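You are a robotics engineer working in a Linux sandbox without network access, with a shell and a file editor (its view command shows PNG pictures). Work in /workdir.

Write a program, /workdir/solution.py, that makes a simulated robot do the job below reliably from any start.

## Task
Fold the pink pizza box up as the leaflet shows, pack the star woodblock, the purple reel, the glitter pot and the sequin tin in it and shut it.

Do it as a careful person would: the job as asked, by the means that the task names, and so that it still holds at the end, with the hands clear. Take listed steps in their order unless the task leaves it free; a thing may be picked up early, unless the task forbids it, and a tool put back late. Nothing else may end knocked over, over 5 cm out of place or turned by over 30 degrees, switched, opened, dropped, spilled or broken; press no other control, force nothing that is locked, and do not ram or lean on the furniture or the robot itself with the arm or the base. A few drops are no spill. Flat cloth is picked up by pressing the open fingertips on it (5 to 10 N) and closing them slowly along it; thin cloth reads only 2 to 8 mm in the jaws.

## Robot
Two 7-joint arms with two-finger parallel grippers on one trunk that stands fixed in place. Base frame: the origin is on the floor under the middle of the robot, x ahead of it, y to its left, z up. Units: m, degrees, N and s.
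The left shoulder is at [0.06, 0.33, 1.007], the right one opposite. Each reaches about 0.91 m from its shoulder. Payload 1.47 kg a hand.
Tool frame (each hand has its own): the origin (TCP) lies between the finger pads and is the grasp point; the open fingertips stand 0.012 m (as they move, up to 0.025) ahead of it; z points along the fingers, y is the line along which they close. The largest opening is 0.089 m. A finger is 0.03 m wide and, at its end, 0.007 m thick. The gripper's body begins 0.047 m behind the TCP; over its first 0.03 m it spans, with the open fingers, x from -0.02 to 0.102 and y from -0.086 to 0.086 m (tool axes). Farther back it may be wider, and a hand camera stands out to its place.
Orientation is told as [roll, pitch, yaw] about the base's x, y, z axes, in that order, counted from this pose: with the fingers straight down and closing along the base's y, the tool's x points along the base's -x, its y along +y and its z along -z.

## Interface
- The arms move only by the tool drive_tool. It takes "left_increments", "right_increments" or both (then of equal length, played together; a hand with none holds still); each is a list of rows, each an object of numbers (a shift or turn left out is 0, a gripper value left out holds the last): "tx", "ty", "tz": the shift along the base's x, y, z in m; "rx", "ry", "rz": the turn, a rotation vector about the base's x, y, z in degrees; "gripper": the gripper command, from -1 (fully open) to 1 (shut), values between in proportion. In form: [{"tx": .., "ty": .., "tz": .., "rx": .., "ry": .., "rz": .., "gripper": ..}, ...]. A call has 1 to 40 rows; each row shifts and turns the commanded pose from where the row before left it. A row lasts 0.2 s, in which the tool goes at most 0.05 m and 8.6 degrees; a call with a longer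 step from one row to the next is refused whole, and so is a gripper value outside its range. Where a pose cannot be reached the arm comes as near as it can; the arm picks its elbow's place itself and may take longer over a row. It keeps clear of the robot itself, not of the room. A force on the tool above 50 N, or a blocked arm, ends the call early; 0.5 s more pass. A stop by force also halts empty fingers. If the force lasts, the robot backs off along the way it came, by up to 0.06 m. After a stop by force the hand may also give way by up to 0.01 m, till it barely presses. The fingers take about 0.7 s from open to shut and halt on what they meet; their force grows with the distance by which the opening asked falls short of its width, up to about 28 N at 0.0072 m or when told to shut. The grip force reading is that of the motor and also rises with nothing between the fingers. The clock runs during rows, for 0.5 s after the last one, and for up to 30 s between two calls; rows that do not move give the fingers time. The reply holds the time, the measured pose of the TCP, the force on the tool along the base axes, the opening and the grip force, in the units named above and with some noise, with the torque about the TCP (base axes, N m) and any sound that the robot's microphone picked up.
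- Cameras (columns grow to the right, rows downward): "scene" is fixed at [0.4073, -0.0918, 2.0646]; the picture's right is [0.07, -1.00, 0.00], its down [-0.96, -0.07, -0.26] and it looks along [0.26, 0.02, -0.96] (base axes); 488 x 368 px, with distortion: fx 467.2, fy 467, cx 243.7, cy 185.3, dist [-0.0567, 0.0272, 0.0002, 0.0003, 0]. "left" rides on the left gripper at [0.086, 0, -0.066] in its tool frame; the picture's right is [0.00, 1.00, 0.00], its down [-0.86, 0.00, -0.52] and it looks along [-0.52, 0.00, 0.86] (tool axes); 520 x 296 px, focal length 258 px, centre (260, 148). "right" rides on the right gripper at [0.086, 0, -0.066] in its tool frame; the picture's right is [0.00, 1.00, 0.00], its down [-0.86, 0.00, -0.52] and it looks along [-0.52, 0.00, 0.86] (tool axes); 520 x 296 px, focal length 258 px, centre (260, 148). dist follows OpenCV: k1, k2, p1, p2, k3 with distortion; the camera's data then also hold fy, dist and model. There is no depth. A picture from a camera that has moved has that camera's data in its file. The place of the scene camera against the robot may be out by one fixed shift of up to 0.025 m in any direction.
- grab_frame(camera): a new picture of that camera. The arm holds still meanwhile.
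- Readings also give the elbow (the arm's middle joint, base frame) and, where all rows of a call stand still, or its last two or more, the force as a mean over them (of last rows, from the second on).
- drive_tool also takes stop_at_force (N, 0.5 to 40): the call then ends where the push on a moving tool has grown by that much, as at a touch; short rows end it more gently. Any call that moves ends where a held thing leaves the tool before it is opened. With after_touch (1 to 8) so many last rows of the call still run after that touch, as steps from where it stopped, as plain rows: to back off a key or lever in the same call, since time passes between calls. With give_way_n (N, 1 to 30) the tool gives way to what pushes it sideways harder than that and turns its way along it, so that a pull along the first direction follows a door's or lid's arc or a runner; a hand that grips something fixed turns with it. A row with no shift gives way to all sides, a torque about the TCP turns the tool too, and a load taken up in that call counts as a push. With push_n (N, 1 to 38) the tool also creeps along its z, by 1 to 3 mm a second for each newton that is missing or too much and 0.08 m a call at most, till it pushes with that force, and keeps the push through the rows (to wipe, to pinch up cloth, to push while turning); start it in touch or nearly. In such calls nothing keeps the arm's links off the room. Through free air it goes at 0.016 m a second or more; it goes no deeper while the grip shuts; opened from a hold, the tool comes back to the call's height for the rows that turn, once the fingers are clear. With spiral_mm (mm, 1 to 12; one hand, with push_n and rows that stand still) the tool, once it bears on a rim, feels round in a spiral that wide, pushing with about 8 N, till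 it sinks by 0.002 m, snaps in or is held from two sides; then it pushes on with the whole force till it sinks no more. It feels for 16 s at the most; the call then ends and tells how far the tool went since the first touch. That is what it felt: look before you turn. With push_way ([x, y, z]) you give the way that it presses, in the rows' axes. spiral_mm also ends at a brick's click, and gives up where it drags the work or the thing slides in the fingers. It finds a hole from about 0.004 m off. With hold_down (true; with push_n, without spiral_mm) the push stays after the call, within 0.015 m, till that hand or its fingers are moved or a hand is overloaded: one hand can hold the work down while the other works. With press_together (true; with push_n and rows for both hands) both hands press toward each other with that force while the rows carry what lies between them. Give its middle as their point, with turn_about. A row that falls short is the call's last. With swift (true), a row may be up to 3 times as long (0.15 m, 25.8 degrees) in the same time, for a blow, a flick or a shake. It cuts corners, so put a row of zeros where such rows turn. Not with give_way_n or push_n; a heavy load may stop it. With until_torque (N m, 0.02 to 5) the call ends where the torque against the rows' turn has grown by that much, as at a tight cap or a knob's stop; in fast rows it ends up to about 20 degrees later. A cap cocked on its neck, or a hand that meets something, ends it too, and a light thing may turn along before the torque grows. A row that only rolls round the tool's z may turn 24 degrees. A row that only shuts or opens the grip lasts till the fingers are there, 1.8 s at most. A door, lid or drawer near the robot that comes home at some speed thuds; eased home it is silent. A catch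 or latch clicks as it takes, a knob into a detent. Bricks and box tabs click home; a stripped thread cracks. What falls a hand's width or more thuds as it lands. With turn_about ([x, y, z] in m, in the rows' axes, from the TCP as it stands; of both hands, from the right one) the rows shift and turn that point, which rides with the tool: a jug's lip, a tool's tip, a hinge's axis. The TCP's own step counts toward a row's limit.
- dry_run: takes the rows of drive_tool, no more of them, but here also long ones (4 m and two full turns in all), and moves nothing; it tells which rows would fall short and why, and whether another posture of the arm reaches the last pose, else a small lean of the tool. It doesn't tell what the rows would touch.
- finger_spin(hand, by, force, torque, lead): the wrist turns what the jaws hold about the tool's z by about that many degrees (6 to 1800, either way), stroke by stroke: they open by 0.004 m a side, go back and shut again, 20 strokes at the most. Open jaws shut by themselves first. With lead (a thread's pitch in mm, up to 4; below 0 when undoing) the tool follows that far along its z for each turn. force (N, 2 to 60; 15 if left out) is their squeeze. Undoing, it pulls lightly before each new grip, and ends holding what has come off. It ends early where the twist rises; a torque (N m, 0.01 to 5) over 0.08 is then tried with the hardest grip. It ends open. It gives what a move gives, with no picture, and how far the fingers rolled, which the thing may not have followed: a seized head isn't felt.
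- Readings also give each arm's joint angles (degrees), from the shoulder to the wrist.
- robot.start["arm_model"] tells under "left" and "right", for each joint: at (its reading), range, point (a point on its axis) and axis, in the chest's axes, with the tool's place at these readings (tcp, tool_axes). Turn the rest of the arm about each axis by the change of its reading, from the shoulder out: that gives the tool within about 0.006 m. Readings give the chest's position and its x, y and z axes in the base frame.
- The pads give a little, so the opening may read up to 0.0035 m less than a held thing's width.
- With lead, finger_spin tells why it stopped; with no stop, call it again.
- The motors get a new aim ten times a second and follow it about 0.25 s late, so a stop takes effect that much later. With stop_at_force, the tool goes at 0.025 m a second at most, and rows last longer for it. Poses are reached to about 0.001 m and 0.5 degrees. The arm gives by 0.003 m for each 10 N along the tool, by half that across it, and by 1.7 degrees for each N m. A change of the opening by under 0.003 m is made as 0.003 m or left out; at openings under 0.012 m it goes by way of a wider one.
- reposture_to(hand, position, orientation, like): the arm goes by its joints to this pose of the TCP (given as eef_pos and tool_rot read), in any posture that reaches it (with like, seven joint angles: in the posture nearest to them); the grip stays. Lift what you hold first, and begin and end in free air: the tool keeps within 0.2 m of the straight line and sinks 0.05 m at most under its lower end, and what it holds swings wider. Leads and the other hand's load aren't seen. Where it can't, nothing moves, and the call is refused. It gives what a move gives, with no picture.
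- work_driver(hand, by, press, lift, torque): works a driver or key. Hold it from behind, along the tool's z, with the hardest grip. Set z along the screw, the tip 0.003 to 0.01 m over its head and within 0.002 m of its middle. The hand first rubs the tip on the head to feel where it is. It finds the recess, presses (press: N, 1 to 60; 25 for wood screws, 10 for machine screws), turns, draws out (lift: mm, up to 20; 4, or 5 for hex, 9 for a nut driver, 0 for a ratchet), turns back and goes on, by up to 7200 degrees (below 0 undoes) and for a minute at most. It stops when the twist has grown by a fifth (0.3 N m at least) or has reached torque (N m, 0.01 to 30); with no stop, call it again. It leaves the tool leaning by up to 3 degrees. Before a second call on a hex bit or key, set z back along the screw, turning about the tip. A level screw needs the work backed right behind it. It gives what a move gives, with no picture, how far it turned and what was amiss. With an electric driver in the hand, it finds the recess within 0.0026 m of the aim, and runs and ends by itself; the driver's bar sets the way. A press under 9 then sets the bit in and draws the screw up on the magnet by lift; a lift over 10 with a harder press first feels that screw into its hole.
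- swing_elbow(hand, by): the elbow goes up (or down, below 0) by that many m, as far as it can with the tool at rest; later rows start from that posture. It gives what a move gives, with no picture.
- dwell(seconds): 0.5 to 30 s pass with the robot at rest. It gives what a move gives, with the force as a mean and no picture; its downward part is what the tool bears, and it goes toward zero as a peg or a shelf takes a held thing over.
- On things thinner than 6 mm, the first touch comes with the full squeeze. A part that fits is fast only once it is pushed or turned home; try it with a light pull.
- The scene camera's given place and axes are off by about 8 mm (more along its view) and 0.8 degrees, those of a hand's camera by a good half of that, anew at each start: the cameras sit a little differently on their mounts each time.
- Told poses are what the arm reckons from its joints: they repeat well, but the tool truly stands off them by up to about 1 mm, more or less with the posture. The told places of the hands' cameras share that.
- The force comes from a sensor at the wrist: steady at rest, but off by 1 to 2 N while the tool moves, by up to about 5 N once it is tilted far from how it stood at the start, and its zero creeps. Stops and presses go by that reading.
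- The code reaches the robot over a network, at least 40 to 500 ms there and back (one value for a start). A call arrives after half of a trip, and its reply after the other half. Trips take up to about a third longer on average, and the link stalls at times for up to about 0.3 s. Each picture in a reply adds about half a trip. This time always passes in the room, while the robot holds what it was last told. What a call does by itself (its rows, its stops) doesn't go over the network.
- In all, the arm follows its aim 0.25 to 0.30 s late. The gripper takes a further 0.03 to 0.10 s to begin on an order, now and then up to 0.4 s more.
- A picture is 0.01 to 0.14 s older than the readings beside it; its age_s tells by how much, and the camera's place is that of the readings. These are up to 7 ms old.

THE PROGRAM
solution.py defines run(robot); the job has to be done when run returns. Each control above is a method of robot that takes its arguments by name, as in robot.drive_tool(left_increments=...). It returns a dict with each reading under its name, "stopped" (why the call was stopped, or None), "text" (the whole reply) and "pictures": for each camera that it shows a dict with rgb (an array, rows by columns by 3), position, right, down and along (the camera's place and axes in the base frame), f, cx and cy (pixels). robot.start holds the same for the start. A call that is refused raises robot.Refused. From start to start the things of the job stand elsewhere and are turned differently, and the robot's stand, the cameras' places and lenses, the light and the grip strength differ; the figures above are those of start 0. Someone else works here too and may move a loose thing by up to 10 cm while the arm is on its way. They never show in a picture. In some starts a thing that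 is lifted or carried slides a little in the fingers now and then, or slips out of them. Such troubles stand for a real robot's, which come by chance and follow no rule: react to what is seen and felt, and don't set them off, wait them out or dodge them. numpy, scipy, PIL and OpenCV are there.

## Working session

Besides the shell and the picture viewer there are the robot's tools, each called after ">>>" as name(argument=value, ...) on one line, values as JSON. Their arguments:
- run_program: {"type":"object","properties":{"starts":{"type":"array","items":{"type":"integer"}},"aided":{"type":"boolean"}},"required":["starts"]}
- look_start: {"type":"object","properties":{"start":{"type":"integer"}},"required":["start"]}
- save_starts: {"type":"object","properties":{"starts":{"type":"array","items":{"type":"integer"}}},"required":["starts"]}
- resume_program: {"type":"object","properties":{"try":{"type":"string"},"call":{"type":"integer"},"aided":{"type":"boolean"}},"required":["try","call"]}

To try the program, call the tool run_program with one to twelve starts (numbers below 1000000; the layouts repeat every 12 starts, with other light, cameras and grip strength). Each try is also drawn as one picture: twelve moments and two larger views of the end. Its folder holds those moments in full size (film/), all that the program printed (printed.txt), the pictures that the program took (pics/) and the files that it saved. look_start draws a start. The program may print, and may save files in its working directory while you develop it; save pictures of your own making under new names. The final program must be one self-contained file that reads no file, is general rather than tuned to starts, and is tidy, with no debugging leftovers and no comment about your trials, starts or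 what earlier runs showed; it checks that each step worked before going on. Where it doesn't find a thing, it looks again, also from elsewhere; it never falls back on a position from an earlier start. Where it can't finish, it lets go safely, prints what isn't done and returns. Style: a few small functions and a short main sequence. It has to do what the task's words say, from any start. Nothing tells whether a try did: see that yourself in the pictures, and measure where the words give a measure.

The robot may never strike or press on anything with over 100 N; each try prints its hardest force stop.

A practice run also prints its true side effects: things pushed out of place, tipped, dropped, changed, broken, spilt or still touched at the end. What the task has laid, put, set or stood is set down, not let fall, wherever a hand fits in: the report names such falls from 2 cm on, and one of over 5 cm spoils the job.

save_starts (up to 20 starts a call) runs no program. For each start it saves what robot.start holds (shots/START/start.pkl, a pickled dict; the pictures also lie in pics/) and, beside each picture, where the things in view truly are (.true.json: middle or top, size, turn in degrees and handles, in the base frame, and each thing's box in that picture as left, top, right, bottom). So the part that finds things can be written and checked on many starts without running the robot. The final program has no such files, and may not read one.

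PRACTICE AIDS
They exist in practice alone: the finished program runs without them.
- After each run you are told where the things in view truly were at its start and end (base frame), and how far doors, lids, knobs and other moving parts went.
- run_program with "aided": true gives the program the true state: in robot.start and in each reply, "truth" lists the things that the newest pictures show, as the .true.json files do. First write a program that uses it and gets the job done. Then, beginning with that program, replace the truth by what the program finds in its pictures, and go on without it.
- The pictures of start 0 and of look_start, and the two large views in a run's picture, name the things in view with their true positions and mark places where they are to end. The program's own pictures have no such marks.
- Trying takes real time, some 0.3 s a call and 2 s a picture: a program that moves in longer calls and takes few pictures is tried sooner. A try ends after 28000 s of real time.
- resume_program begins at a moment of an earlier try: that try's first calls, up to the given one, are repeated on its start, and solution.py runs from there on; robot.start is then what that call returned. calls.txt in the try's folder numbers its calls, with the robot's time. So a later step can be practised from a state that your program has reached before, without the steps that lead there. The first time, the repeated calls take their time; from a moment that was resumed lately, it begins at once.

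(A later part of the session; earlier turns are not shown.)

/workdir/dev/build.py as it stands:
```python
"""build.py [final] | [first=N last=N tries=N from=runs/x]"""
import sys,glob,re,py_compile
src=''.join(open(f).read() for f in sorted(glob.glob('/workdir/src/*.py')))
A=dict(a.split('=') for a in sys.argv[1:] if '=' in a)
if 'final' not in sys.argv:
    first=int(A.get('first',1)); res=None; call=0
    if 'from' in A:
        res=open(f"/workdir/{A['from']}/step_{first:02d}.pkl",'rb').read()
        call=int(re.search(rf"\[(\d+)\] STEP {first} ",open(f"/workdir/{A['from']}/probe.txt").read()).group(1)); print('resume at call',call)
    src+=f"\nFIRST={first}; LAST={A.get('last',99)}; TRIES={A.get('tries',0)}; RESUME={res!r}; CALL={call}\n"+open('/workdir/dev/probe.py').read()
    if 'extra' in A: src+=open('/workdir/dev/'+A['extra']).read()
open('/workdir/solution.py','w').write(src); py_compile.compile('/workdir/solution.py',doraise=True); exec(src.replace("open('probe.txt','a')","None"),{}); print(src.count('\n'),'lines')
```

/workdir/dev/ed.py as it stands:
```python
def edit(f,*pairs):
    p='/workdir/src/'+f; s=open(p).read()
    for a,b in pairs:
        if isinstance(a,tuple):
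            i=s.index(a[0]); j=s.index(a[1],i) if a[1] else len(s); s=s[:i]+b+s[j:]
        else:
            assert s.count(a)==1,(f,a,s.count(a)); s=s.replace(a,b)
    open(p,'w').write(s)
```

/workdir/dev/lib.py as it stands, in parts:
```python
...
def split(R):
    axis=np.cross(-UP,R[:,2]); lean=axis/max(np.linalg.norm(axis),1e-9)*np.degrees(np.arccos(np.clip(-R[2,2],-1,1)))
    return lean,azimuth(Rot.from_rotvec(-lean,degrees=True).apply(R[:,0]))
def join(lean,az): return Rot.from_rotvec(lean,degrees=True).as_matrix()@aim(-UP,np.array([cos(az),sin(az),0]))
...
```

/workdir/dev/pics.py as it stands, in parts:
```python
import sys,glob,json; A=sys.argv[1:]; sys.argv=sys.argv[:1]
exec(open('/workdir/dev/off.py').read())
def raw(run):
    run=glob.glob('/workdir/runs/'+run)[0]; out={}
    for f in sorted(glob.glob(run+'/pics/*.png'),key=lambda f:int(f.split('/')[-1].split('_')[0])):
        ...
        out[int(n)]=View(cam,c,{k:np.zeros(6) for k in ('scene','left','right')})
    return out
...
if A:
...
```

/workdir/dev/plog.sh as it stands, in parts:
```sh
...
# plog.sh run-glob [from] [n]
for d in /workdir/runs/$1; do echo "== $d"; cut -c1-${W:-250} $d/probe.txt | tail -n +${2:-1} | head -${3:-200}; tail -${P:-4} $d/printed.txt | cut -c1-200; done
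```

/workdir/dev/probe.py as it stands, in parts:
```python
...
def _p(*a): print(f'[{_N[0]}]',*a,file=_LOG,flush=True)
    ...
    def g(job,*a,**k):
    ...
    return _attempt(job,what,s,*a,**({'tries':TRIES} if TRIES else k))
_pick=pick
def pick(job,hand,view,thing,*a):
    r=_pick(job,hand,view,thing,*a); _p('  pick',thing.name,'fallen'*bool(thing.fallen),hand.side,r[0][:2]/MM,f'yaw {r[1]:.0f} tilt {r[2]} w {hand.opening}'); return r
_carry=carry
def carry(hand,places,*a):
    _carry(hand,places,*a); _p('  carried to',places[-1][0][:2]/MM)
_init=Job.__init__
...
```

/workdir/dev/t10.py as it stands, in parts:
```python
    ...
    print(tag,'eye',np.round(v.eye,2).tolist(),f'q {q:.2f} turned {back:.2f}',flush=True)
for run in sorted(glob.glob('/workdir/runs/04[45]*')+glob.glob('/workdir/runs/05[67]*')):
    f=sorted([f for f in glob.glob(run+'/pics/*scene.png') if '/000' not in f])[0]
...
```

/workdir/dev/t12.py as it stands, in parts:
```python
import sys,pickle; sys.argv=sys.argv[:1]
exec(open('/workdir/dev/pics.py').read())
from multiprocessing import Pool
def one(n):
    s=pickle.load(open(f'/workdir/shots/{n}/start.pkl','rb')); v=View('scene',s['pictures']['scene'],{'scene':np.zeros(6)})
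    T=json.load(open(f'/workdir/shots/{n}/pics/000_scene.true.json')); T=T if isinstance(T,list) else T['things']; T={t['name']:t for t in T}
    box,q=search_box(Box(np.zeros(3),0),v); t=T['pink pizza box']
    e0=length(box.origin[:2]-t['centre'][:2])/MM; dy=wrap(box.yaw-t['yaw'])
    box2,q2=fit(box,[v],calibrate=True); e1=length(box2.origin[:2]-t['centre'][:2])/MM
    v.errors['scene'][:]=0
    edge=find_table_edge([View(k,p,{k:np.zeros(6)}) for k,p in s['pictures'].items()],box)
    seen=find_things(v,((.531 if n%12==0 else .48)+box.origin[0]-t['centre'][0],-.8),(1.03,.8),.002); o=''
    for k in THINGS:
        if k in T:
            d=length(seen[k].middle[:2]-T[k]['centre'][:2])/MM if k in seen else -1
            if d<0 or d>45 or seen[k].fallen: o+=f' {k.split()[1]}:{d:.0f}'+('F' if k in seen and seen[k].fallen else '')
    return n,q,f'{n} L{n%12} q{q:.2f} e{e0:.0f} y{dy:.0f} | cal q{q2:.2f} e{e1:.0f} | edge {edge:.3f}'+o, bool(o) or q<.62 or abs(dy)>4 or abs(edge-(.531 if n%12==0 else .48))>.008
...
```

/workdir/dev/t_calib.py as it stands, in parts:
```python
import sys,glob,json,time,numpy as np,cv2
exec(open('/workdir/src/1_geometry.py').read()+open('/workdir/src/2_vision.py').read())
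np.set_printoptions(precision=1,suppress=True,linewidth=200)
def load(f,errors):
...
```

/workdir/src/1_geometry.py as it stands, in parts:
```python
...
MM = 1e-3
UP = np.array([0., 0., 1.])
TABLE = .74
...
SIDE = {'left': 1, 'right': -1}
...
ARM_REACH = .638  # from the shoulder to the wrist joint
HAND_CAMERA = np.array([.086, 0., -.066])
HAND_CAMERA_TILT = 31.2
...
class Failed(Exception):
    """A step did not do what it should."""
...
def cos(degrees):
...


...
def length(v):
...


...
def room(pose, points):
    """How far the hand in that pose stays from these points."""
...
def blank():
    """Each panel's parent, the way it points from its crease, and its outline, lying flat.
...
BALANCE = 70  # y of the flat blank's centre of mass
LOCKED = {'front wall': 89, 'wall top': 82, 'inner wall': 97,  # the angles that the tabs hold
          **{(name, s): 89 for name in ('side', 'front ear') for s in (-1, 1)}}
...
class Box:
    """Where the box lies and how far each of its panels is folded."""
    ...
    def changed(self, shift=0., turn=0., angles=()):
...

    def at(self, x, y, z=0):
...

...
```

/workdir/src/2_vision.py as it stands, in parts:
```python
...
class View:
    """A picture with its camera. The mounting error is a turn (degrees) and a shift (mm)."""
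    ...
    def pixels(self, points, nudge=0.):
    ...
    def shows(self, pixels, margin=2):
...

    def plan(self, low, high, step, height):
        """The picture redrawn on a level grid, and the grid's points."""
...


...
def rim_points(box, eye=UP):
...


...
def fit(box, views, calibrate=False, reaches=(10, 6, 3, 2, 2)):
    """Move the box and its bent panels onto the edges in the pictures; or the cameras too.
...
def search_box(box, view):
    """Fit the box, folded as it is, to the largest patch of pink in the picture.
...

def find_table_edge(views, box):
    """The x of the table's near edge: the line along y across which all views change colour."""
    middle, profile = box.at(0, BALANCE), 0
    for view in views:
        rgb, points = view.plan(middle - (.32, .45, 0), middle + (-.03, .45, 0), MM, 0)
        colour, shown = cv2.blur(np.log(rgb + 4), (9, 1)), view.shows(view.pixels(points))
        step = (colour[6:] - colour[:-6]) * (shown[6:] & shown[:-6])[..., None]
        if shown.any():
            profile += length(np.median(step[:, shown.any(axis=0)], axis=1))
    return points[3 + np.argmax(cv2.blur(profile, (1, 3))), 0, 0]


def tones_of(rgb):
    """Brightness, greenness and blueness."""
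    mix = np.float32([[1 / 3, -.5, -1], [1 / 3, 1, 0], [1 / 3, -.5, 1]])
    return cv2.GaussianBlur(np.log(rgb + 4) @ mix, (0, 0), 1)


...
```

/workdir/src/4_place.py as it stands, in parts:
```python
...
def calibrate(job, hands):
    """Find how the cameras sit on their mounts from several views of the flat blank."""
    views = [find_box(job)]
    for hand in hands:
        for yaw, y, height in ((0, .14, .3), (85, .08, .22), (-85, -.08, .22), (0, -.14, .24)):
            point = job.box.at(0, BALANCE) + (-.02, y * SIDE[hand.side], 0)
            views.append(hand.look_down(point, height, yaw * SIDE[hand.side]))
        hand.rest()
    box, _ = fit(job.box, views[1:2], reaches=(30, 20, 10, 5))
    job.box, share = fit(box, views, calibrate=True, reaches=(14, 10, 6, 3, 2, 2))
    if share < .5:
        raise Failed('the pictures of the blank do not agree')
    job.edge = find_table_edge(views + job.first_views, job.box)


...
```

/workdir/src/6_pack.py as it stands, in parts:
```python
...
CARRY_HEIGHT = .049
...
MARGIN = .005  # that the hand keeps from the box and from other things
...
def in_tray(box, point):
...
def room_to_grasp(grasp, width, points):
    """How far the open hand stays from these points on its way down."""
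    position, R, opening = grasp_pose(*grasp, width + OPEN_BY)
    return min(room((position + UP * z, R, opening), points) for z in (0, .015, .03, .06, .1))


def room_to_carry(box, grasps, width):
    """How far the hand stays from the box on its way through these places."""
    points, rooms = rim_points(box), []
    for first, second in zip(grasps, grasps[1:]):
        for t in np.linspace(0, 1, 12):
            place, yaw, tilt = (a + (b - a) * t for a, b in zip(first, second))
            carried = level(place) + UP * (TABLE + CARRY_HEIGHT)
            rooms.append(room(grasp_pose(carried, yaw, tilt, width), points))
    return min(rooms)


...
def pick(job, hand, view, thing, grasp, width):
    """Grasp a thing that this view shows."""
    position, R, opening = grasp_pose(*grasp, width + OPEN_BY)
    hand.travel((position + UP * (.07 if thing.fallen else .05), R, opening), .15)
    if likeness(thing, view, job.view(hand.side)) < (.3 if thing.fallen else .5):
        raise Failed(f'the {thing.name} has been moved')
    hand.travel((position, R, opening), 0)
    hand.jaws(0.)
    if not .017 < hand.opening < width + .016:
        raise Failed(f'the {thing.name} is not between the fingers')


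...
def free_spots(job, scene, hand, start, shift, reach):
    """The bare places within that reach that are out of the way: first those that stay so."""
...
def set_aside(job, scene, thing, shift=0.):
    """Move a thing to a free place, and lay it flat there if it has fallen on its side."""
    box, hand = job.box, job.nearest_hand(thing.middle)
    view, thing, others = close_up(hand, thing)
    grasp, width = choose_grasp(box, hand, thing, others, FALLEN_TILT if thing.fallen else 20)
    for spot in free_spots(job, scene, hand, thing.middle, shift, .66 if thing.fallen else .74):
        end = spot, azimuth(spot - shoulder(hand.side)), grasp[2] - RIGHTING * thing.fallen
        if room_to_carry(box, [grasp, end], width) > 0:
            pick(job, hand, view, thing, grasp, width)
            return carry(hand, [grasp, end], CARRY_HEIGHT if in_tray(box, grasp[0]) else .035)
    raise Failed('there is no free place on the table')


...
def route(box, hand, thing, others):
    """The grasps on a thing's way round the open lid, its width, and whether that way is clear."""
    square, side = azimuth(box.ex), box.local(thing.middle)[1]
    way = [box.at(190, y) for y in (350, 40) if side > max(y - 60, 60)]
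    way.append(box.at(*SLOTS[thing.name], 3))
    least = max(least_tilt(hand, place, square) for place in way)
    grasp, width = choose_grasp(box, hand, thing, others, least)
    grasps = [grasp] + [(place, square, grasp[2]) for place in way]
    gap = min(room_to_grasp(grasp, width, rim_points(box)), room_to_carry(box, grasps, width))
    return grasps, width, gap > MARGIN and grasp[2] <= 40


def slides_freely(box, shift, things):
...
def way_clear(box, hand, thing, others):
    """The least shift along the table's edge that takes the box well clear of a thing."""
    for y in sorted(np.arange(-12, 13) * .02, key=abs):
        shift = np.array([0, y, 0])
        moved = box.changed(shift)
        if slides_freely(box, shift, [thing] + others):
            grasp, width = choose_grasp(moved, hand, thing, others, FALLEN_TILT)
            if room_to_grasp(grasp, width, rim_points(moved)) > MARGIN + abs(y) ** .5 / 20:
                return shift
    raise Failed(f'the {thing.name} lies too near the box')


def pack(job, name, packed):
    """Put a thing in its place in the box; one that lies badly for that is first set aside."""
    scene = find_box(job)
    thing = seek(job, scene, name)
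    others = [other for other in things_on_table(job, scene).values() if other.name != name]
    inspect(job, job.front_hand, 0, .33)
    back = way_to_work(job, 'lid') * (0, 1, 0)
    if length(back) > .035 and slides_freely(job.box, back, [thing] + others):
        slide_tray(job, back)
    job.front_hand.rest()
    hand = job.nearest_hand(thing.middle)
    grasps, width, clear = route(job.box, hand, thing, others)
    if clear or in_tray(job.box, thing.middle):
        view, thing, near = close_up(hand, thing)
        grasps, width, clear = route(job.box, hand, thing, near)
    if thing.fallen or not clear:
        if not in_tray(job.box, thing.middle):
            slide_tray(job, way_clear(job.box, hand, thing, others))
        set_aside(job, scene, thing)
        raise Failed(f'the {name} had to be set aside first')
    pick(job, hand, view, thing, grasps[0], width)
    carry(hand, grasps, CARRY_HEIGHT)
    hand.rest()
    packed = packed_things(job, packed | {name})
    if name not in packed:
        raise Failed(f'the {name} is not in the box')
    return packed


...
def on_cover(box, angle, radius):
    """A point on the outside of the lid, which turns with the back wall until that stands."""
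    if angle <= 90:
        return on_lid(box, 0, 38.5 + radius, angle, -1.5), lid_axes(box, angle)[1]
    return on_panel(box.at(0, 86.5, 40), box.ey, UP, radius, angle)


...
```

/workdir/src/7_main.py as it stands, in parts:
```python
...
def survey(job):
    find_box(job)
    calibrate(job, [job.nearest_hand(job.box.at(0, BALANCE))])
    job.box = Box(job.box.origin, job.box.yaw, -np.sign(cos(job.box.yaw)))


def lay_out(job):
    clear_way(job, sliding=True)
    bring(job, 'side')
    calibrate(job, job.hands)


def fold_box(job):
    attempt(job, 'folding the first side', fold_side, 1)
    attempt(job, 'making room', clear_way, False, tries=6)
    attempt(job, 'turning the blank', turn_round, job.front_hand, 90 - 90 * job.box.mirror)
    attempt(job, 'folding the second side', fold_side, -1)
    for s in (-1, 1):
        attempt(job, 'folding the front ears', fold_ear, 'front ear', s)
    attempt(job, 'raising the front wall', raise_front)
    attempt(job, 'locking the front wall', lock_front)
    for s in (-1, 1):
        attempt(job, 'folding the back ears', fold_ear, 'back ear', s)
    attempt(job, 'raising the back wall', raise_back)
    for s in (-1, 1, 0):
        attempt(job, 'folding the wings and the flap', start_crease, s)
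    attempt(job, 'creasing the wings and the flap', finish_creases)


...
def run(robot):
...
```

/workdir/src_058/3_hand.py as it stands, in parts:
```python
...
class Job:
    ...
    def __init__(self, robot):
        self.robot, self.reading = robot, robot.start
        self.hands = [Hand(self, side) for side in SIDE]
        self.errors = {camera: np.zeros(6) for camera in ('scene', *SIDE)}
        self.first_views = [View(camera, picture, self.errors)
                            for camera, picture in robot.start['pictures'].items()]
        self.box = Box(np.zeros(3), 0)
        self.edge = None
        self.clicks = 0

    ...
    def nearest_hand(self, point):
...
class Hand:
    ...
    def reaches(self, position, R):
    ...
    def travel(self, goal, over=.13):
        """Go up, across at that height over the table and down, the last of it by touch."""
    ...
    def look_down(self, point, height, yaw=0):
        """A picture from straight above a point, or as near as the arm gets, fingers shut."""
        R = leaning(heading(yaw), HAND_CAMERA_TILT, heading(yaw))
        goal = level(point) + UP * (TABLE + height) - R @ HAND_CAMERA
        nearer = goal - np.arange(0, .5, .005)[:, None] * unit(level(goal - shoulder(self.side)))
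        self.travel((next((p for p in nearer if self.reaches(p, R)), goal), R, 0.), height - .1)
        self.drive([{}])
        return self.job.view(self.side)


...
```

```bash
cd /workdir; cat > dev/e1.py <<'E'
exec(open('/workdir/dev/ed.py').read())
edit('1_geometry.py', ("HAND_CAMERA = np", "OVER_LID = .19  # the TCP's height over the table that clears the open box\nHAND_CAMERA = np"))
edit('3_hand.py',
 ("        self.travel((next((p for p in nearer if self.reaches(p, R)), goal), R, 0.), height - .1)\n",
  """        goal = next((p for p in nearer if self.reaches(p, R)), goal)
        higher, box = goal + np.arange(0, .2, .02)[:, None] * UP, rim_points(self.job.box)
        goal = next((p for p in higher if room((p, R, 0.), box) > .02), higher[-1])
        self.travel((goal, R, 0.), max(height - .1, OVER_LID))
"""))
edit('6_pack.py',
 ("R, opening), .15)", "R, opening), OVER_LID)"),
 ("for z in (0, .015, .03, .06, .1))", "for z in (0, .02, .05, .09, .14))"),
 ("def room_to_carry(box, grasps, width):", "def room_to_carry(box, grasps, width, height):"),
 ("UP * (TABLE + CARRY_HEIGHT)\n", "UP * (TABLE + height)\n"),
 ("    for spot in free_spots(", "    if room_to_grasp(grasp, width, rim_points(box)) < -MARGIN and not in_tray(box, grasp[0]):\n        raise Failed(f'the {thing.name} lies too near the box')\n    height = CARRY_HEIGHT if in_tray(box, grasp[0]) else .035\n    for spot in free_spots("),
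 ("[grasp, end], width) > 0:", "[grasp, end], width, height) > -MARGIN:"),
 ("[grasp, end], CARRY_HEIGHT if in_tray(box, grasp[0]) else .035)", "[grasp, end], height)"),
 ("""    gap = min(room_to_grasp(grasp, width, rim_points(box)), room_to_carry(box, grasps, width))
    return grasps, width, gap > MARGIN and grasp[2] <= 40
""", """    gap = min(room_to_grasp(grasp, width, rim_points(box)),
              room_to_carry(box, grasps, width, CARRY_HEIGHT))
    return grasps, width, in_tray(box, thing.middle) or gap > MARGIN and grasp[2] <= 40
"""),
 ("np.arange(-12, 13) * .02, key=abs):\n        shift = np.array([0, y, 0])\n", "np.arange(-16, 13) * .02, key=abs):\n        shift = np.array([0, y * SIDE[lid_side], 0])\n"),
 ("    \"\"\"The least shift along the table's edge that takes the box well clear of a thing.\"\"\"\n", "    \"\"\"The least shift along the table's edge that takes the box well clear of a thing.\"\"\"\n"),
 ("y * SIDE[lid_side]", "y * np.sign(box.ey[1])"),
 ("    if clear or in_tray(job.box, thing.middle):\n", "    if clear:\n"))
E
python3 dev/e1.py; python3 - <<'E'
s=open('/workdir/dev/probe.py').read()
a=s.index("_pick=pick"); b=s.index("_carry=carry")
s=s[:a]+'''_pick=pick
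def pick(job,hand,view,thing,g,w):
    _p('  pick',thing.name,'fallen'*bool(thing.fallen),hand.side,g[0][:2]/MM,f'yaw {g[1]:.0f} tilt {g[2]} room {room_to_grasp(g,w,rim_points(job.box))/MM:.0f}'); _pick(job,hand,view,thing,g,w); _p('  w',hand.opening)
_slide=slide_tray
def slide_tray(job,shift): _p('  slide',shift/MM); _slide(job,shift)
'''+s[b:]
open('/workdir/dev/probe.py','w').write(s)
E
OMP_NUM_THREADS=1 timeout 550 python3 dev/t15.py; python3 dev/dry.py | cut -c1-60; awk 'length>100' src/*.py; ls dev/x_*; cat dev/x_lock4.py | head -30; sed -n 425,436p runs/061_start113/calls.txt
```

```text
0,,,,,,,,,,,,,000000000 0000,,,,,,,,,,,,,,,,,,, |  000000000000                     000000000000 
,,,,,,,,,,,,,,,,0,,,,,000,,,0,,0,,,,,,,,,,,,,,, | 000,0,,,,0,0000000           0000000,0,,00,0000
,,,,,,,,,,,,,,,,,,,0,,00,,,,,,,,,,,,,,,,,,,,,,, | ,,,,,,,,,,,,,0,,,0000     00000,0,,,,,,0,,,,0,,
,,,,,,,,,,,,,,,,,,,,,,,.,,,,,,,,,,,,,,,,,,,,,,, | ,,,,,,,,,,,,,,,,0,,0,000000,,,0,,,,,,,,,,,,,,,,
,,,,,,,,,,,,,,,,,,...........,,,,,,,,,,,,,,,,,, | ,,,,,,,,,,,,,,,,,,.....0.....,,,,,,,,,,,,,,,,,,
,,,,,,,,,,,,,,,,...............,,,,,,,,,,,,,,,, | ,,,,,,,,,,,,,,,,...............,,,,,,,,,,,,,,,,
,,,,,,,,,,,,,,..................,,,,,,,,,,,,,,, | ,,,,,,,,,,,,,,..................,,,,,,,,,,,,,,,
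,,,,,,,,,,,,,.....................,,,,,,,,,,,,, | ,,,,,,,,,,,,,0B...................,,,,,,,,,,,,,
,,,,,,,,,,,,.......................,,,,,,,,,,,, | ,,,,,,,,,,,,0000.00................,,,,,,,,,,,,
,,,,,,,,,,,0...5..9................,,,,,,,,,,,, | ,,,,,,,,,,,.3456689bc..............,,,,,,,,,,,,
,,,,,,,,,,,..4567bd....L............,,,,,,,,,,, | ,,,,,,,,,,,2345779abcde0............,,,,,,,,,,,
,,,,,,,,,,003367898bcd..XL...H.FC....,,,,,,,,,, | ,,,,,,,,,,10256789abddfM..KK.........,,,,,,,,,,
,,,,,,,,,,.0454789adc           .0...,,,,,,,,,, | ,,,,,,,,,,.0456787acc           D....,,,,,,,,,,
,,,,,,,,,.00457599bc             .....,,,,,,,,, | ,,,,,,,,,..023779abc             .....,,,,,,,,,
,,,,,,,,,.2045779a8d    ......   .....,,,,,,,,, | ,,,,,,,,,..045689aac    ......   .....,,,,,,,,,
,,,,,,,,,.20436898cd    ......   .....,,,,,,,,, | ,,,,,,,,,..0457899cd    ......   .....,,,,,,,,,
..........0056758abd    ......   .............. | ...........026789acd    ......   ..............
..........0046759acd    ......   .............. | ...........046489acc    ......   C.............
.........00026589aca    ......   0............. | ...........056787acd    ......   ..............
37.62006855010986
0.45 fold_side1:r408/l437 !the blank di turn_round0:l615/r28
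0.48 fold_side1:r428/l465 !the blank di turn_round0:l639/r28
0.531 fold_side1:r465/l514 !the blank di turn_round0:l677/r2
0.57 fold_side1:r495/l551 !the blank di turn_round0:l677/r28
    return np.array([-cv2.pointPolygonTest(hull, (x / MM, y / MM), True) * MM for x, y, _ in points])
dev/x_lock.py
dev/x_lock2.py
dev/x_lock3.py
dev/x_lock4.py
dev/x_tmp.py

_drive=Hand.drive
def _d(self,rows,**k):
    r=_drive(self,rows,**k)
    if _STEP[0]==11 and self is self.job.front_hand and self.job.box.local(self.tip)[2]<45:
        b=self.job.box; tr={n:round(_F[n]['now']) for n in ('front wall','wall top','inner wall','left side','right side','left front ear','right front ear') if n in _F}
        _p('    drv tip',b.local(self.tip),'open',self.opening,'F',np.array([self.force@b.ex,self.force@b.ey,self.force[2]]),list(tr.values()))
    return r
Hand.drive=_d
def pack_box(job): pass
425 887.6 s grab_frame
426 889.6 s drive_tool
427 891.0 s drive_tool
428 891.2 s grab_frame
429 893.0 s drive_tool
430 894.6 s drive_tool
431 897.1 s drive_tool
432 899.7 s reposture_to
433 899.9 s grab_frame
434 900.5 s grab_frame
435 904.6 s drive_tool
436 906.4 s drive_tool
```

```bash
cd /workdir; cat > dev/e1.py <<'E'
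exec(open('/workdir/dev/ed.py').read())
edit('6_pack.py', ("    return np.array([-cv2.pointPolygonTest(hull, (x / MM, y / MM), True) * MM for x, y, _ in points])", "    return -MM * np.array([cv2.pointPolygonTest(hull, (x, y), True) for x, y, _ in points / MM])"))
E
python3 dev/e1.py; cat > dev/mkstate.py <<'E'
"""mkstate.py RUN STEP CALL SCENEPIC HANDPIC : state of a folded box, from a final run's pictures"""
import sys,pickle,os; B=sys.argv[1:]; sys.argv=sys.argv[:1]
exec(open('/workdir/dev/pics.py').read())
V=raw(B[0]); K=list(V); err={k:np.zeros(6) for k in ('scene','left','right')}
for v in V.values(): v.errors=err
s=''.join(V[k].camera[0] for k in K); i=s.index('sllllrrrr'); views=[V[k] for k in K[i:i+9]]
box,q=search_box(Box(np.zeros(3),0),views[0]); box,_=fit(box,views[1:2],reaches=(30,20,10,5))
for _ in range(2): box,share=fit(box,views,calibrate=True,reaches=(14,10,6,3,2,2))
edge=find_table_edge(views,box); m=-np.sign(cos(box.yaw))
A={**LOCKED,'back wall':30,'flap':57,**{(n,s):89 for n in('back ear','wing') for s in(-1,1)}}
box=Box(np.zeros(3),90-90*m,m).changed(angles=A); box,q=search_box(box,V[int(B[3])]); box,q2=fit(box,[V[int(B[4])]],reaches=(8,4,2,2))
print(share,edge,q,q2,box.origin/MM,box.yaw,m)
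d=f'/workdir/runs/fake'; os.makedirs(d,exist_ok=True)
pickle.dump((vars(box),err,edge,[(0.,False,True)]*2),open(f'{d}/step_{int(B[1]):02d}.pkl','wb')); open(d+'/probe.txt','w').write(f'[{B[2]}] STEP {B[1]} x\n')
E
python3 dev/mkstate.py 061_start113 19 433 480 485
cat > dev/x_pack.py <<'E'

_att2=attempt
def attempt(job,what,step,*a,**k):
    r=_att2(job,what,step,*a,**k); return r
E
python3 dev/build.py first=19 from=runs/fake; cat dev/plog.sh
```

```text
0.8843063738618104 0.43536257250541105 0.7346938775510204 0.6993006993006993 [547.7 -76.5 740. ] -0.46864927412597973 1.0
resume at call 433
1616 lines
#!/bin/bash
# plog.sh run-glob [from] [n]
for d in /workdir/runs/$1; do echo "== $d"; cut -c1-${W:-250} $d/probe.txt | tail -n +${2:-1} | head -${3:-200}; tail -${P:-4} $d/printed.txt | cut -c1-200; done
```

>>> resume_program(try="061_start113", call=433, aided=true)

```text
start 113: the program ran to its end; ended at 1293 s after 202 calls; force stops 0; side effects: none; picture: runs/062_start113/film.png
truly, at the start (base frame, m): pink pizza box middle [0.649, -0.044, 0.741], turned 169.0 degrees; star woodblock middle [0.541, 0.157, 0.752], turned 64.0 degrees; pink pizza box inside top [0.649, -0.045, 0.743], turned 169.0 degrees; purple reel middle [0.678, 0.229, 0.75], turned 84.0 degrees; glitter pot middle [0.571, 0.236, 0.752], turned 162.0 degrees; sequin tin middle [0.823, -0.414, 0.75], turned 61.0 degrees; pink pizza box right back ear middle [0.53, -0.127, 0.741], turned to 0.0 degrees (shut 90.0, open 0.0); pink pizza box right lid wing middle [0.518, -0.23, 0.741], turned to 0.0 degrees (shut 90.0, open 0.0); pink pizza box right side middle [0.55, -0.024, 0.741], turned to 0.0 degrees (shut 90.0, open 0.0); pink pizza box right front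 ear middle [0.572, 0.081, 0.741], turned to 0.0 degrees (shut 90.0, open 0.0); pink pizza box back wall middle [0.628, -0.147, 0.741], turned to -0.0 degrees (shut 90.0, open 0.0); pink pizza box lid middle [0.608, -0.246, 0.741], turned to 0.0 degrees (shut 90.0, open 0.0); pink pizza box lid flap middle [0.589, -0.34, 0.741], turned to 0.0 degrees (shut 90.0, open 0.0); pink pizza box inner wall middle [0.679, 0.103, 0.741], turned to 0.0 degrees (shut 90.0, open 0.0); pink pizza box wall top middle [0.674, 0.082, 0.741], turned to 0.0 degrees (shut 90.0, open 0.0); pink pizza box front wall middle [0.67, 0.06, 0.741], turned to -0.0 degrees (shut 90.0, open 0.0)
truly, at the end (base frame, m): pink pizza box middle [0.533, -0.073, 0.741], turned 0.0 degrees; pink pizza box inside top [0.533, -0.072, 0.743], turned 0.0 degrees; glitter pot middle [0.5, -0.109, 0.755], turned 169.0 degrees; pink pizza box wall top middle [0.532, -0.157, 0.78], turned to 83.1 degrees (shut 90.0, open 0.0); pink pizza box inner wall middle [0.532, -0.153, 0.762], turned to 96.5 degrees (shut 90.0, open 0.0); pink pizza box left side middle [0.451, -0.073, 0.761], turned to 88.9 degrees (shut 90.0, open 0.0); pink pizza box left lid wing middle [0.457, -0.068, 0.766], turned to 94.9 degrees (shut 90.0, open 0.0)
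truly, parts that move: pink pizza box right back ear turns from 90 (shut) to 0 (open) degrees: 0 at the start, -46.4 to 172 on the way, 89.5 at the end; pink pizza box right lid wing turns from 90 (shut) to 0 (open) degrees: 0 at the start, -0.1 to 159.4 on the way, 86.9 at the end; pink pizza box right side turns from 90 (shut) to 0 (open) degrees: 0 at the start, 0 to 150.6 on the way, 89.3 at the end; pink pizza box right front ear turns from 90 (shut) to 0 (open) degrees: 0 at the start, -46.5 to 164.8 on the way, 89.5 at the end; pink pizza box back wall turns from 90 (shut) to 0 (open) degrees: -0 at the start, -0 to 90.7 on the way, 86.6 at the end; pink pizza box lid turns from 90 (shut) to 0 (open) degrees: 0 at the start, -1.2 to 93.1 on the way, 93.1 at the end; pink pizza box lid flap turns from 90 (shut) to 0 (open) degrees: 0 at the start, -0.1 to 112 on the way, 85.3 at the end; pink pizza box inner wall turns from 90 (shut) to 0 (open) degrees: 0 at the start, 0 to 109.3 on the way, 96.5 at the end
packing the star woodblock: the star woodblock had to be set aside first
The box is folded, packed and shut.
```

```bash
cd /workdir; W=200 dev/plog.sh '062*'; python3 dev/build.py final
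```

```text
== /workdir/runs/062_start113
[433] STEP 19 packing the star woodblock ['star woodblock', set()] t=907
[437]   inspect q0.69 [545.8 -77.5] -0.6 err [-0.2 -2.5  0.4] fw=89/89 top=82/83 in=97/96 bw=27/27 flap=63 Ls=89/88 Lfe=89/90 Lbe=91/90 Lw=96/95 Rs=89/89 Rfe=89/90 Rbe=92 Rw=85
[438]   slide [   0. -140.    0.]
[447]   inspect q0.71 [ 544.8 -219.9] -0.6 err [-0.2 -1.9  0.4] fw=89/89 top=82/82 in=97/96 bw=27/28 flap=63 Ls=89/88 Lfe=89/90 Lbe=92/90 Lw=97/95 Rs=89/89 Rfe=89/90 Rbe=93 Rw=86
[453]   pick star woodblock  left [641.1 201.8] yaw 14 tilt 20 room 44
[458]   w 0.0355
[463]   carried to [723.4 227. ]
[463] !!!! the star woodblock had to be set aside first [[-0.8, 40.6, 10.1, 99.4, -15.6, 21.1, 10.7]]
[470]   inspect q0.68 [ 544.7 -220.3] -0.5 err [-0.3 -2.3  0.5] fw=89/89 top=82/82 in=97/96 bw=27/28 flap=63 Ls=89/88 Lfe=89 Lbe=92/90 Lw=97/95 Rs=89/89 Rfe=89 Rbe=93/91 Rw=86
[470]   slide [ -0.  150.3   0. ]
[478]   inspect q0.69 [544.9 -71.7] -0.5 err [-0.1 -1.7  0.5] fw=89/89 top=82/82 in=97/96 bw=28/28 flap=63 Ls=89/88 Lfe=89 Lbe=92/90 Lw=96/95 Rs=89/89 Rfe=89 Rbe=93/91 Rw=88
[483]   pick star woodblock  left [721.4 229.2] yaw -9 tilt 15 room 17
[488]   w 0.0355
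[493]   carried to [ 576.6 -111.9]
[499] STEP 20 packing the purple reel ['purple reel', {'star woodblock'}] t=1022
[506]   inspect q0.70 [545.2 -72.3] -0.4 err [ 0.2 -1.3  0.6] fw=89/89 top=82/82 in=97/96 bw=26/28 flap=64 Ls=89/88 Lfe=89 Lbe=91/90 Lw=97/95 Rs=89/89 Rfe=89 Rbe=93/91 Rw=85
[511]   pick purple reel  left [655.8 317.7] yaw 0 tilt 15 room 38
[516]   w 0.0499
[521]   carried to [577.3 -44.5]
[527] STEP 21 packing the glitter pot ['glitter pot', {'star woodblock', 'purple reel'}] t=1072
[534]   inspect q0.71 [545.5 -72.5] -0.4 err [ 0.5 -1.5  0.6] fw=89/89 top=82/82 in=97/97 bw=26/28 flap=65 Ls=89/88 Lfe=89 Lbe=91/90 Lw=97/95 Rs=89/89 Rfe=89 Rbe=93/91 Rw=85
[539]   pick glitter pot  left [574.9 353.2] yaw 5 tilt 15 room 63
[544]   w 0.0365
[550]   carried to [ 515.2 -106.3]
[556] STEP 22 packing the sequin tin ['sequin tin', {'star woodblock', 'glitter pot', 'purple reel'}] t=1126
[562]   inspect q0.71 [545.3 -72.4] -0.3 err [ 0.3 -1.4  0.7] fw=89/89 top=82/82 in=97/97 bw=26/28 flap=65 Ls=89/88 Lfe=89 Lbe=91/90 Lw=96/95 Rs=89/89 Rfe=89 Rbe=93/91 Rw=84
[568]   pick sequin tin  right [ 822.5 -415.6] yaw -28 tilt 15 room 248
[573]   w 0.0451
[578]   carried to [515.5 -40.2]
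[584] STEP 23 drawing the box onto the table [] t=1179
[588]   inspect q0.70 [545.4 -72.7] -0.4 err [ 0.4 -1.7  0.6] fw=89/89 top=82/82 in=97/97 bw=27/28 flap=65 Ls=89/88 Lfe=89 Lbe=91/90 Lw=96/95 Rs=89/89 Rfe=89 Rbe=93/91 Rw=85
[588]   slide [-15.1   2.7   0. ]
[596]   inspect q0.70 [530.7 -72.7] -0.4 err [-0.3 -1.7 -0.4] fw=89/89 top=82/82 in=97/97 bw=28/28 flap=65 Ls=89/88 Lfe=89 Lbe=91/90 Lw=96/95 Rs=89/89 Rfe=89 Rbe=93/91 Rw=87
[597] STEP 24 shutting the box [] t=1197
[601]   inspect q0.70 [530.6 -72.6] -0.3 err [-0.4 -1.6 -0.3] fw=89/89 top=82/82 in=97/97 bw=28/28 flap=65 Ls=89/88 Lfe=89 Lbe=92/90 Lw=97/95 Rs=89/89 Rfe=89 Rbe=93/91 Rw=87
[620]    >> stopped in row 9 (left hand): the held thing left the tool; the commanded pose is now the measured one
[633]   inspect q0.84 [531.8 -74.8] -0.4 err [-1.2 -1.8 -0.4] fw=89/89 top=82/83 in=97/96 bw=85/87 lid=92/93 flap=85/85 Ls=89/89 Lfe=89 Lbe=91/89 Lw=97/95 Rs=89 Rfe=89 Rbe=93 Rw=87/87
packing the star woodblock: the star woodblock had to be set aside first
The box is folded, packed and shut.
1550 lines
```

```bash
cd /workdir; cat > dev/e1.py <<'E'
exec(open('/workdir/dev/ed.py').read())
edit('2_vision.py', (('def find_table_edge','def tones_of'), '''def find_table_edge(views, box):
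    """The x of the table's near edge: where all views change colour, on a line beside the blank."""
    middle, profile = box.at(0, BALANCE), 0
    for view in views:
        rgb, points = view.plan(middle - (.32, .5, 0), middle + (-.03, .5, 0), MM, 0)
        colour, shown = cv2.blur(np.log(rgb + 4), (9, 1)), view.shows(view.pixels(points))
        step = (colour[6:] - colour[:-6]) * (shown[6:] & shown[:-6])[..., None]
        beside = shown.any(axis=0) & (abs(points[0, :, 1] - middle[1]) > .25)
        if beside.sum() > 80:
            profile += length(np.median(step[:, beside], axis=1))
    return points[3 + np.argmax(cv2.blur(profile, (1, 3))), 0, 0]


'''))
E
python3 dev/e1.py; cat > dev/t14.py <<'E'
import sys,pickle,inspect as _I; sys.argv=sys.argv[:1]
exec(open('/workdir/dev/pics.py').read())
from multiprocessing import Pool
S=open('/workdir/src/2_vision.py').read(); S=S[S.index('def find_table_edge'):S.index('def tones_of')]
exec(S.replace('find_table_edge','edge2').replace("    return points[3 + np.argmax(cv2.blur(profile, (1, 3))), 0, 0]","    profile=cv2.blur(profile,(1,3))[:,0]; i=np.argmax(profile); return points[3+i,0,0],profile[i]/max(np.r_[profile[:max(i-16,0)],profile[i+16:]])"))
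def one(n):
    s=pickle.load(open(f'/workdir/shots/{n}/start.pkl','rb')); err={k:np.zeros(6) for k in ('scene','left','right')}
    V=[View(k,s['pictures'][k],err) for k in err]
    T=json.load(open(f'/workdir/shots/{n}/pics/000_scene.true.json')); T=T if isinstance(T,list) else T['things']; T={t['name']:t for t in T}
    t=T['pink pizza box']; box=Box(np.array(t['centre']),t['yaw'])
    box,q=fit(box,V,calibrate=True,reaches=(14,10,6,3,2,2))
    d=(box.origin[0]-t['centre'][0])+(.531 if n%12==0 else .48)
    e,r=edge2(V,box)
    return f'{n}:{(e-d)/MM:.0f}/{r:.1f}'
def two(run):
    V=raw(run.split('/')[-1]); K=list(V); err={k:np.zeros(6) for k in ('scene','left','right')}
    for v in V.values(): v.errors=err
    S=[]
    for cam in err:
        f=run+f'/pics/000_{cam}.png'; c=json.load(open(f[:-4]+'.json')); c['rgb']=cv2.imread(f)[:,:,::-1].copy(); S.append(View(cam,c,err))
    i=''.join(V[k].camera[0] for k in K).index('sllllrrrr'); o=run[-11:]
    for views in ([V[k] for k in K[2:7]],[V[k] for k in K[i:i+9]]):
        box,q=search_box(Box(np.zeros(3),0),views[0])
        box,_=fit(box,views[1:2],reaches=(30,20,10,5)); box,share=fit(box,views,calibrate=True,reaches=(14,10,6,3,2,2))
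        o+=' | '+' '.join('%.4f/%.1f'%edge2(w,box) for w in (views,views+S))
    return o
import warnings; warnings.simplefilter('ignore')
with Pool(4) as p:
    print(' '.join(p.map(one,range(100,160))))
    print('\n'.join(p.map(two,sorted(glob.glob('/workdir/runs/04[45]*')+glob.glob('/workdir/runs/056*')+glob.glob('/workdir/runs/061*')))))
E
OMP_NUM_THREADS=1 python3 dev/t14.py
```

```text
100:-1/9.8 101:-2/2.6 102:-0/4.7 103:1/3.3 104:0/27.9 105:1/3.4 106:-1/2.9 107:-7/1.9 108:1/3.7 109:-2/6.4 110:-1/7.0 111:-2/4.6 112:-1/3.6 113:0/3.9 114:-0/6.2 115:-1/3.3 116:-0/4.0 117:1/6.3 118:3/9.1 119:-1/3.4 120:-0/4.7 121:0/5.1 122:1/3.2 123:0/5.7 124:3/3.9 125:-2/10.8 126:1/4.2 127:-3/2.8 128:-1/4.8 129:-2/4.8 130:1/3.7 131:-12/3.5 132:-3/4.4 133:-0/4.0 134:0/2.7 135:-1/5.0 136:-2/5.7 137:-1/3.8 138:-1/30.2 139:0/4.6 140:0/4.2 141:0/2.8 142:1/3.3 143:0/3.8 144:-3/6.5 145:-0/3.9 146:-1/3.7 147:-3/5.5 148:-5/14.3 149:-1/5.5 150:-5/5.0 151:-4/4.5 152:-1/4.6 153:3/3.2 154:-1/6.1 155:-2/4.8 156:-2/6.4 157:1/5.9 158:-0/2.8 159:-0/5.5
044_start12 | 0.5320/23.3 0.5300/7.4 | 0.5309/8.9 0.5299/6.5
044_start14 | 0.4839/12.3 0.4809/3.8 | 0.4804/8.0 0.4804/3.3
044_start15 | 0.4796/12.3 0.4786/7.7 | 0.4789/12.1 0.4799/4.8
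044_start17 | 0.4821/2.0 0.4801/3.8 | 0.4798/8.4 0.4798/5.9
044_start18 | 0.4828/22.7 0.4828/6.1 | 0.4791/5.5 0.4791/4.7
044_start20 | 0.4797/27.5 0.4797/7.6 | 0.4812/19.3 0.4812/11.9
045_start12 | 0.5321/24.1 0.5301/7.7 | 0.5303/8.9 0.5293/7.4
045_start13 | 0.4812/6.9 0.4792/4.3 | 0.4800/9.9 0.4800/5.5
045_start16 | 0.4802/29.8 0.4792/8.8 | 0.4804/12.3 0.4794/6.3
045_start21 | 0.4840/12.4 0.4820/5.4 | 0.4822/6.2 0.4822/3.4
045_start22 | 0.4807/9.1 0.4807/5.4 | 0.4803/13.3 0.4803/8.2
045_start23 | 0.4808/15.3 0.4798/6.2 | 0.4809/18.0 0.4809/7.6
056_start24 | 0.5321/23.3 0.5311/8.8 | 0.5290/9.5 0.5290/4.2
056_start26 | 0.4797/13.1 0.4787/8.9 | 0.4793/6.9 0.4793/8.4
056_start27 | 0.4826/6.9 0.4816/8.2 | 0.4798/8.4 0.4808/7.6
056_start28 | 0.4791/21.6 0.4781/4.7 | 0.4800/9.2 0.4810/5.3
056_start31 | 0.4804/19.5 0.4784/9.3 | 0.4805/7.4 0.4795/2.7
056_start34 | 0.4806/20.4 0.4796/7.4 | 0.4797/14.7 0.4797/7.0
61_start113 | 0.4817/2.9 0.4807/4.8 | 0.4804/12.6 0.4804/7.0
61_start142 | 0.4832/6.5 0.4812/5.6 | 0.4819/14.9 0.4799/2.2
061_start26 | 0.4798/12.7 0.4788/8.9 | 0.4794/7.7 0.4794/8.7
061_start27 | 0.4826/7.0 0.4816/8.6 | 0.4807/8.8 0.4807/8.0
```

```bash
cd /workdir; python3 dev/pics.py '061_start26'
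```

```text
0r 4s 5s 8r 13r 18r 23r 27s 32r 35r 39r 52s 55l 59l 71s 74r 79r 82r 95s 98r 102r 105r 117s 120r 123r 127r 139s 142r 145r 150r 162s 172s 173s 176l 179l 184l 188l 194r 197r 202r 205r 208s 213l 216l 220l 231s 241r 259r 266s 269l 280s 290l 307l 323s 332s 341r 353r 367r 378r 397s 407r 413r 429s 438s 447l 455l 465l 476l 489l 502l 515l 522r 554s 558l 560s 563r 567l 570l 582r 585s 589r 593l 596l 609r 612s 616r 620r 624r 628r 641r 644s 648r 653r 656r 669r 673r 707r
```

```bash
cd /workdir; cat > dev/e1.py <<'E'
exec(open('/workdir/dev/ed.py').read())
edit('3_hand.py', ("        self.first_views = [View(camera, picture, self.errors)\n                            for camera, picture in robot.start['pictures'].items()]\n", ""))
edit('4_place.py', ("    job.edge = find_table_edge(views + job.first_views, job.box)\n", "    return views\n"))
edit('7_main.py', ("    calibrate(job, [job.nearest_hand(job.box.at(0, BALANCE))])\n",
"""    views = calibrate(job, [job.nearest_hand(job.box.at(0, BALANCE))])
    views += [View(*shot, job.errors) for shot in job.robot.start['pictures'].items()]
    job.edge = find_table_edge(views, job.box)
"""), ("    calibrate(job, job.hands)\n", "    views = calibrate(job, job.hands)\n    job.edge = find_table_edge(views, job.box)\n"))
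E
python3 dev/e1.py; python3 dev/build.py final; python3 dev/pics.py '061_start26' 353,367,378,397,407,413 1 3; grep -n "" runs/061_start26/calls.txt | sed -n 335,385p | cut -d: -f2- | tr '\n' ';'
```

```text
1552 lines
335 603.2 s drive_tool;336 603.3 s grab_frame;337 606.9 s drive_tool;338 608.1 s drive_tool;339 615.5 s drive_tool;340 617.7 s drive_tool;341 619.1 s drive_tool;342 620.5 s drive_tool;343 621.9 s drive_tool;344 623.4 s drive_tool;345 625.3 s drive_tool;346 626.7 s drive_tool;347 628.8 s drive_tool;348 630.4 s drive_tool;349 633.1 s reposture_to;350 634.6 s drive_tool;351 635.8 s drive_tool;352 637.3 s drive_tool;353 639.3 s reposture_to;354 639.4 s grab_frame;355 643.4 s drive_tool;356 644.8 s drive_tool;357 645.6 s drive_tool;358 647.4 s drive_tool;359 649.2 s drive_tool;360 650.4 s drive_tool;361 654.0 s drive_tool;362 654.8 s drive_tool;363 656.5 s drive_tool;364 656.5 s grab_frame;365 658.6 s drive_tool;366 659.6 s drive_tool;367 661.8 s drive_tool;368 662.6 s drive_tool;369 663.4 s drive_tool;370 663.5 s grab_frame;371 665.2 s drive_tool;372 666.4 s drive_tool;373 668.5 s drive_tool;374 670.7 s reposture_to;375 671.7 s drive_tool;376 673.5 s reposture_to;377 677.1 s drive_tool;378 678.5 s drive_tool;379 679.9 s drive_tool;380 682.6 s drive_tool;381 684.0 s drive_tool;382 685.0 s drive_tool;383 686.2 s drive_tool;384 688.2 s reposture_to;385 688.2 s grab_frame;
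```

View /workdir/a.png

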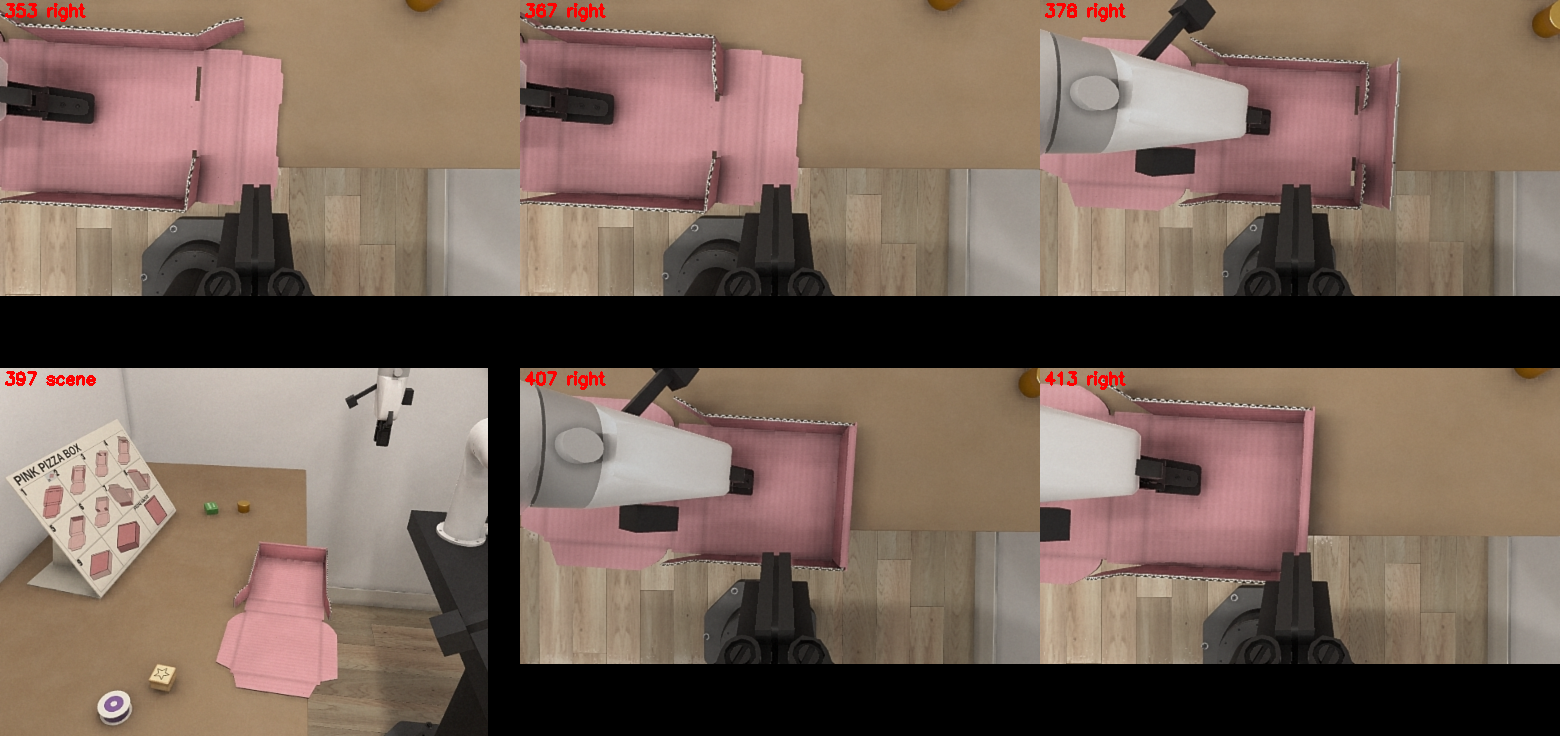

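```bash
cd /workdir; python3 dev/dry.py | cut -c1-80; awk 'length>100' src/*.py; python3 dev/build.py final; python3 -m pyflakes solution.py 2>/dev/null; rm -rf src_063; cp -r src src_063; md5sum solution.py
```

```text
0.45 fold_side1:r408/l437 !the blank di turn_round0:l615/r284 fold_side-1:r437/l
0.48 fold_side1:r428/l465 !the blank di turn_round0:l639/r284 fold_side-1:r465/l
0.531 fold_side1:r465/l514 !the blank di turn_round0:l677/r284 fold_side-1:r514/
0.57 fold_side1:r495/l551 !the blank di turn_round0:l677/r284 fold_side-1:r551/l
1552 lines
a098897e81b4bb491cb337b5f393136f  solution.py
```

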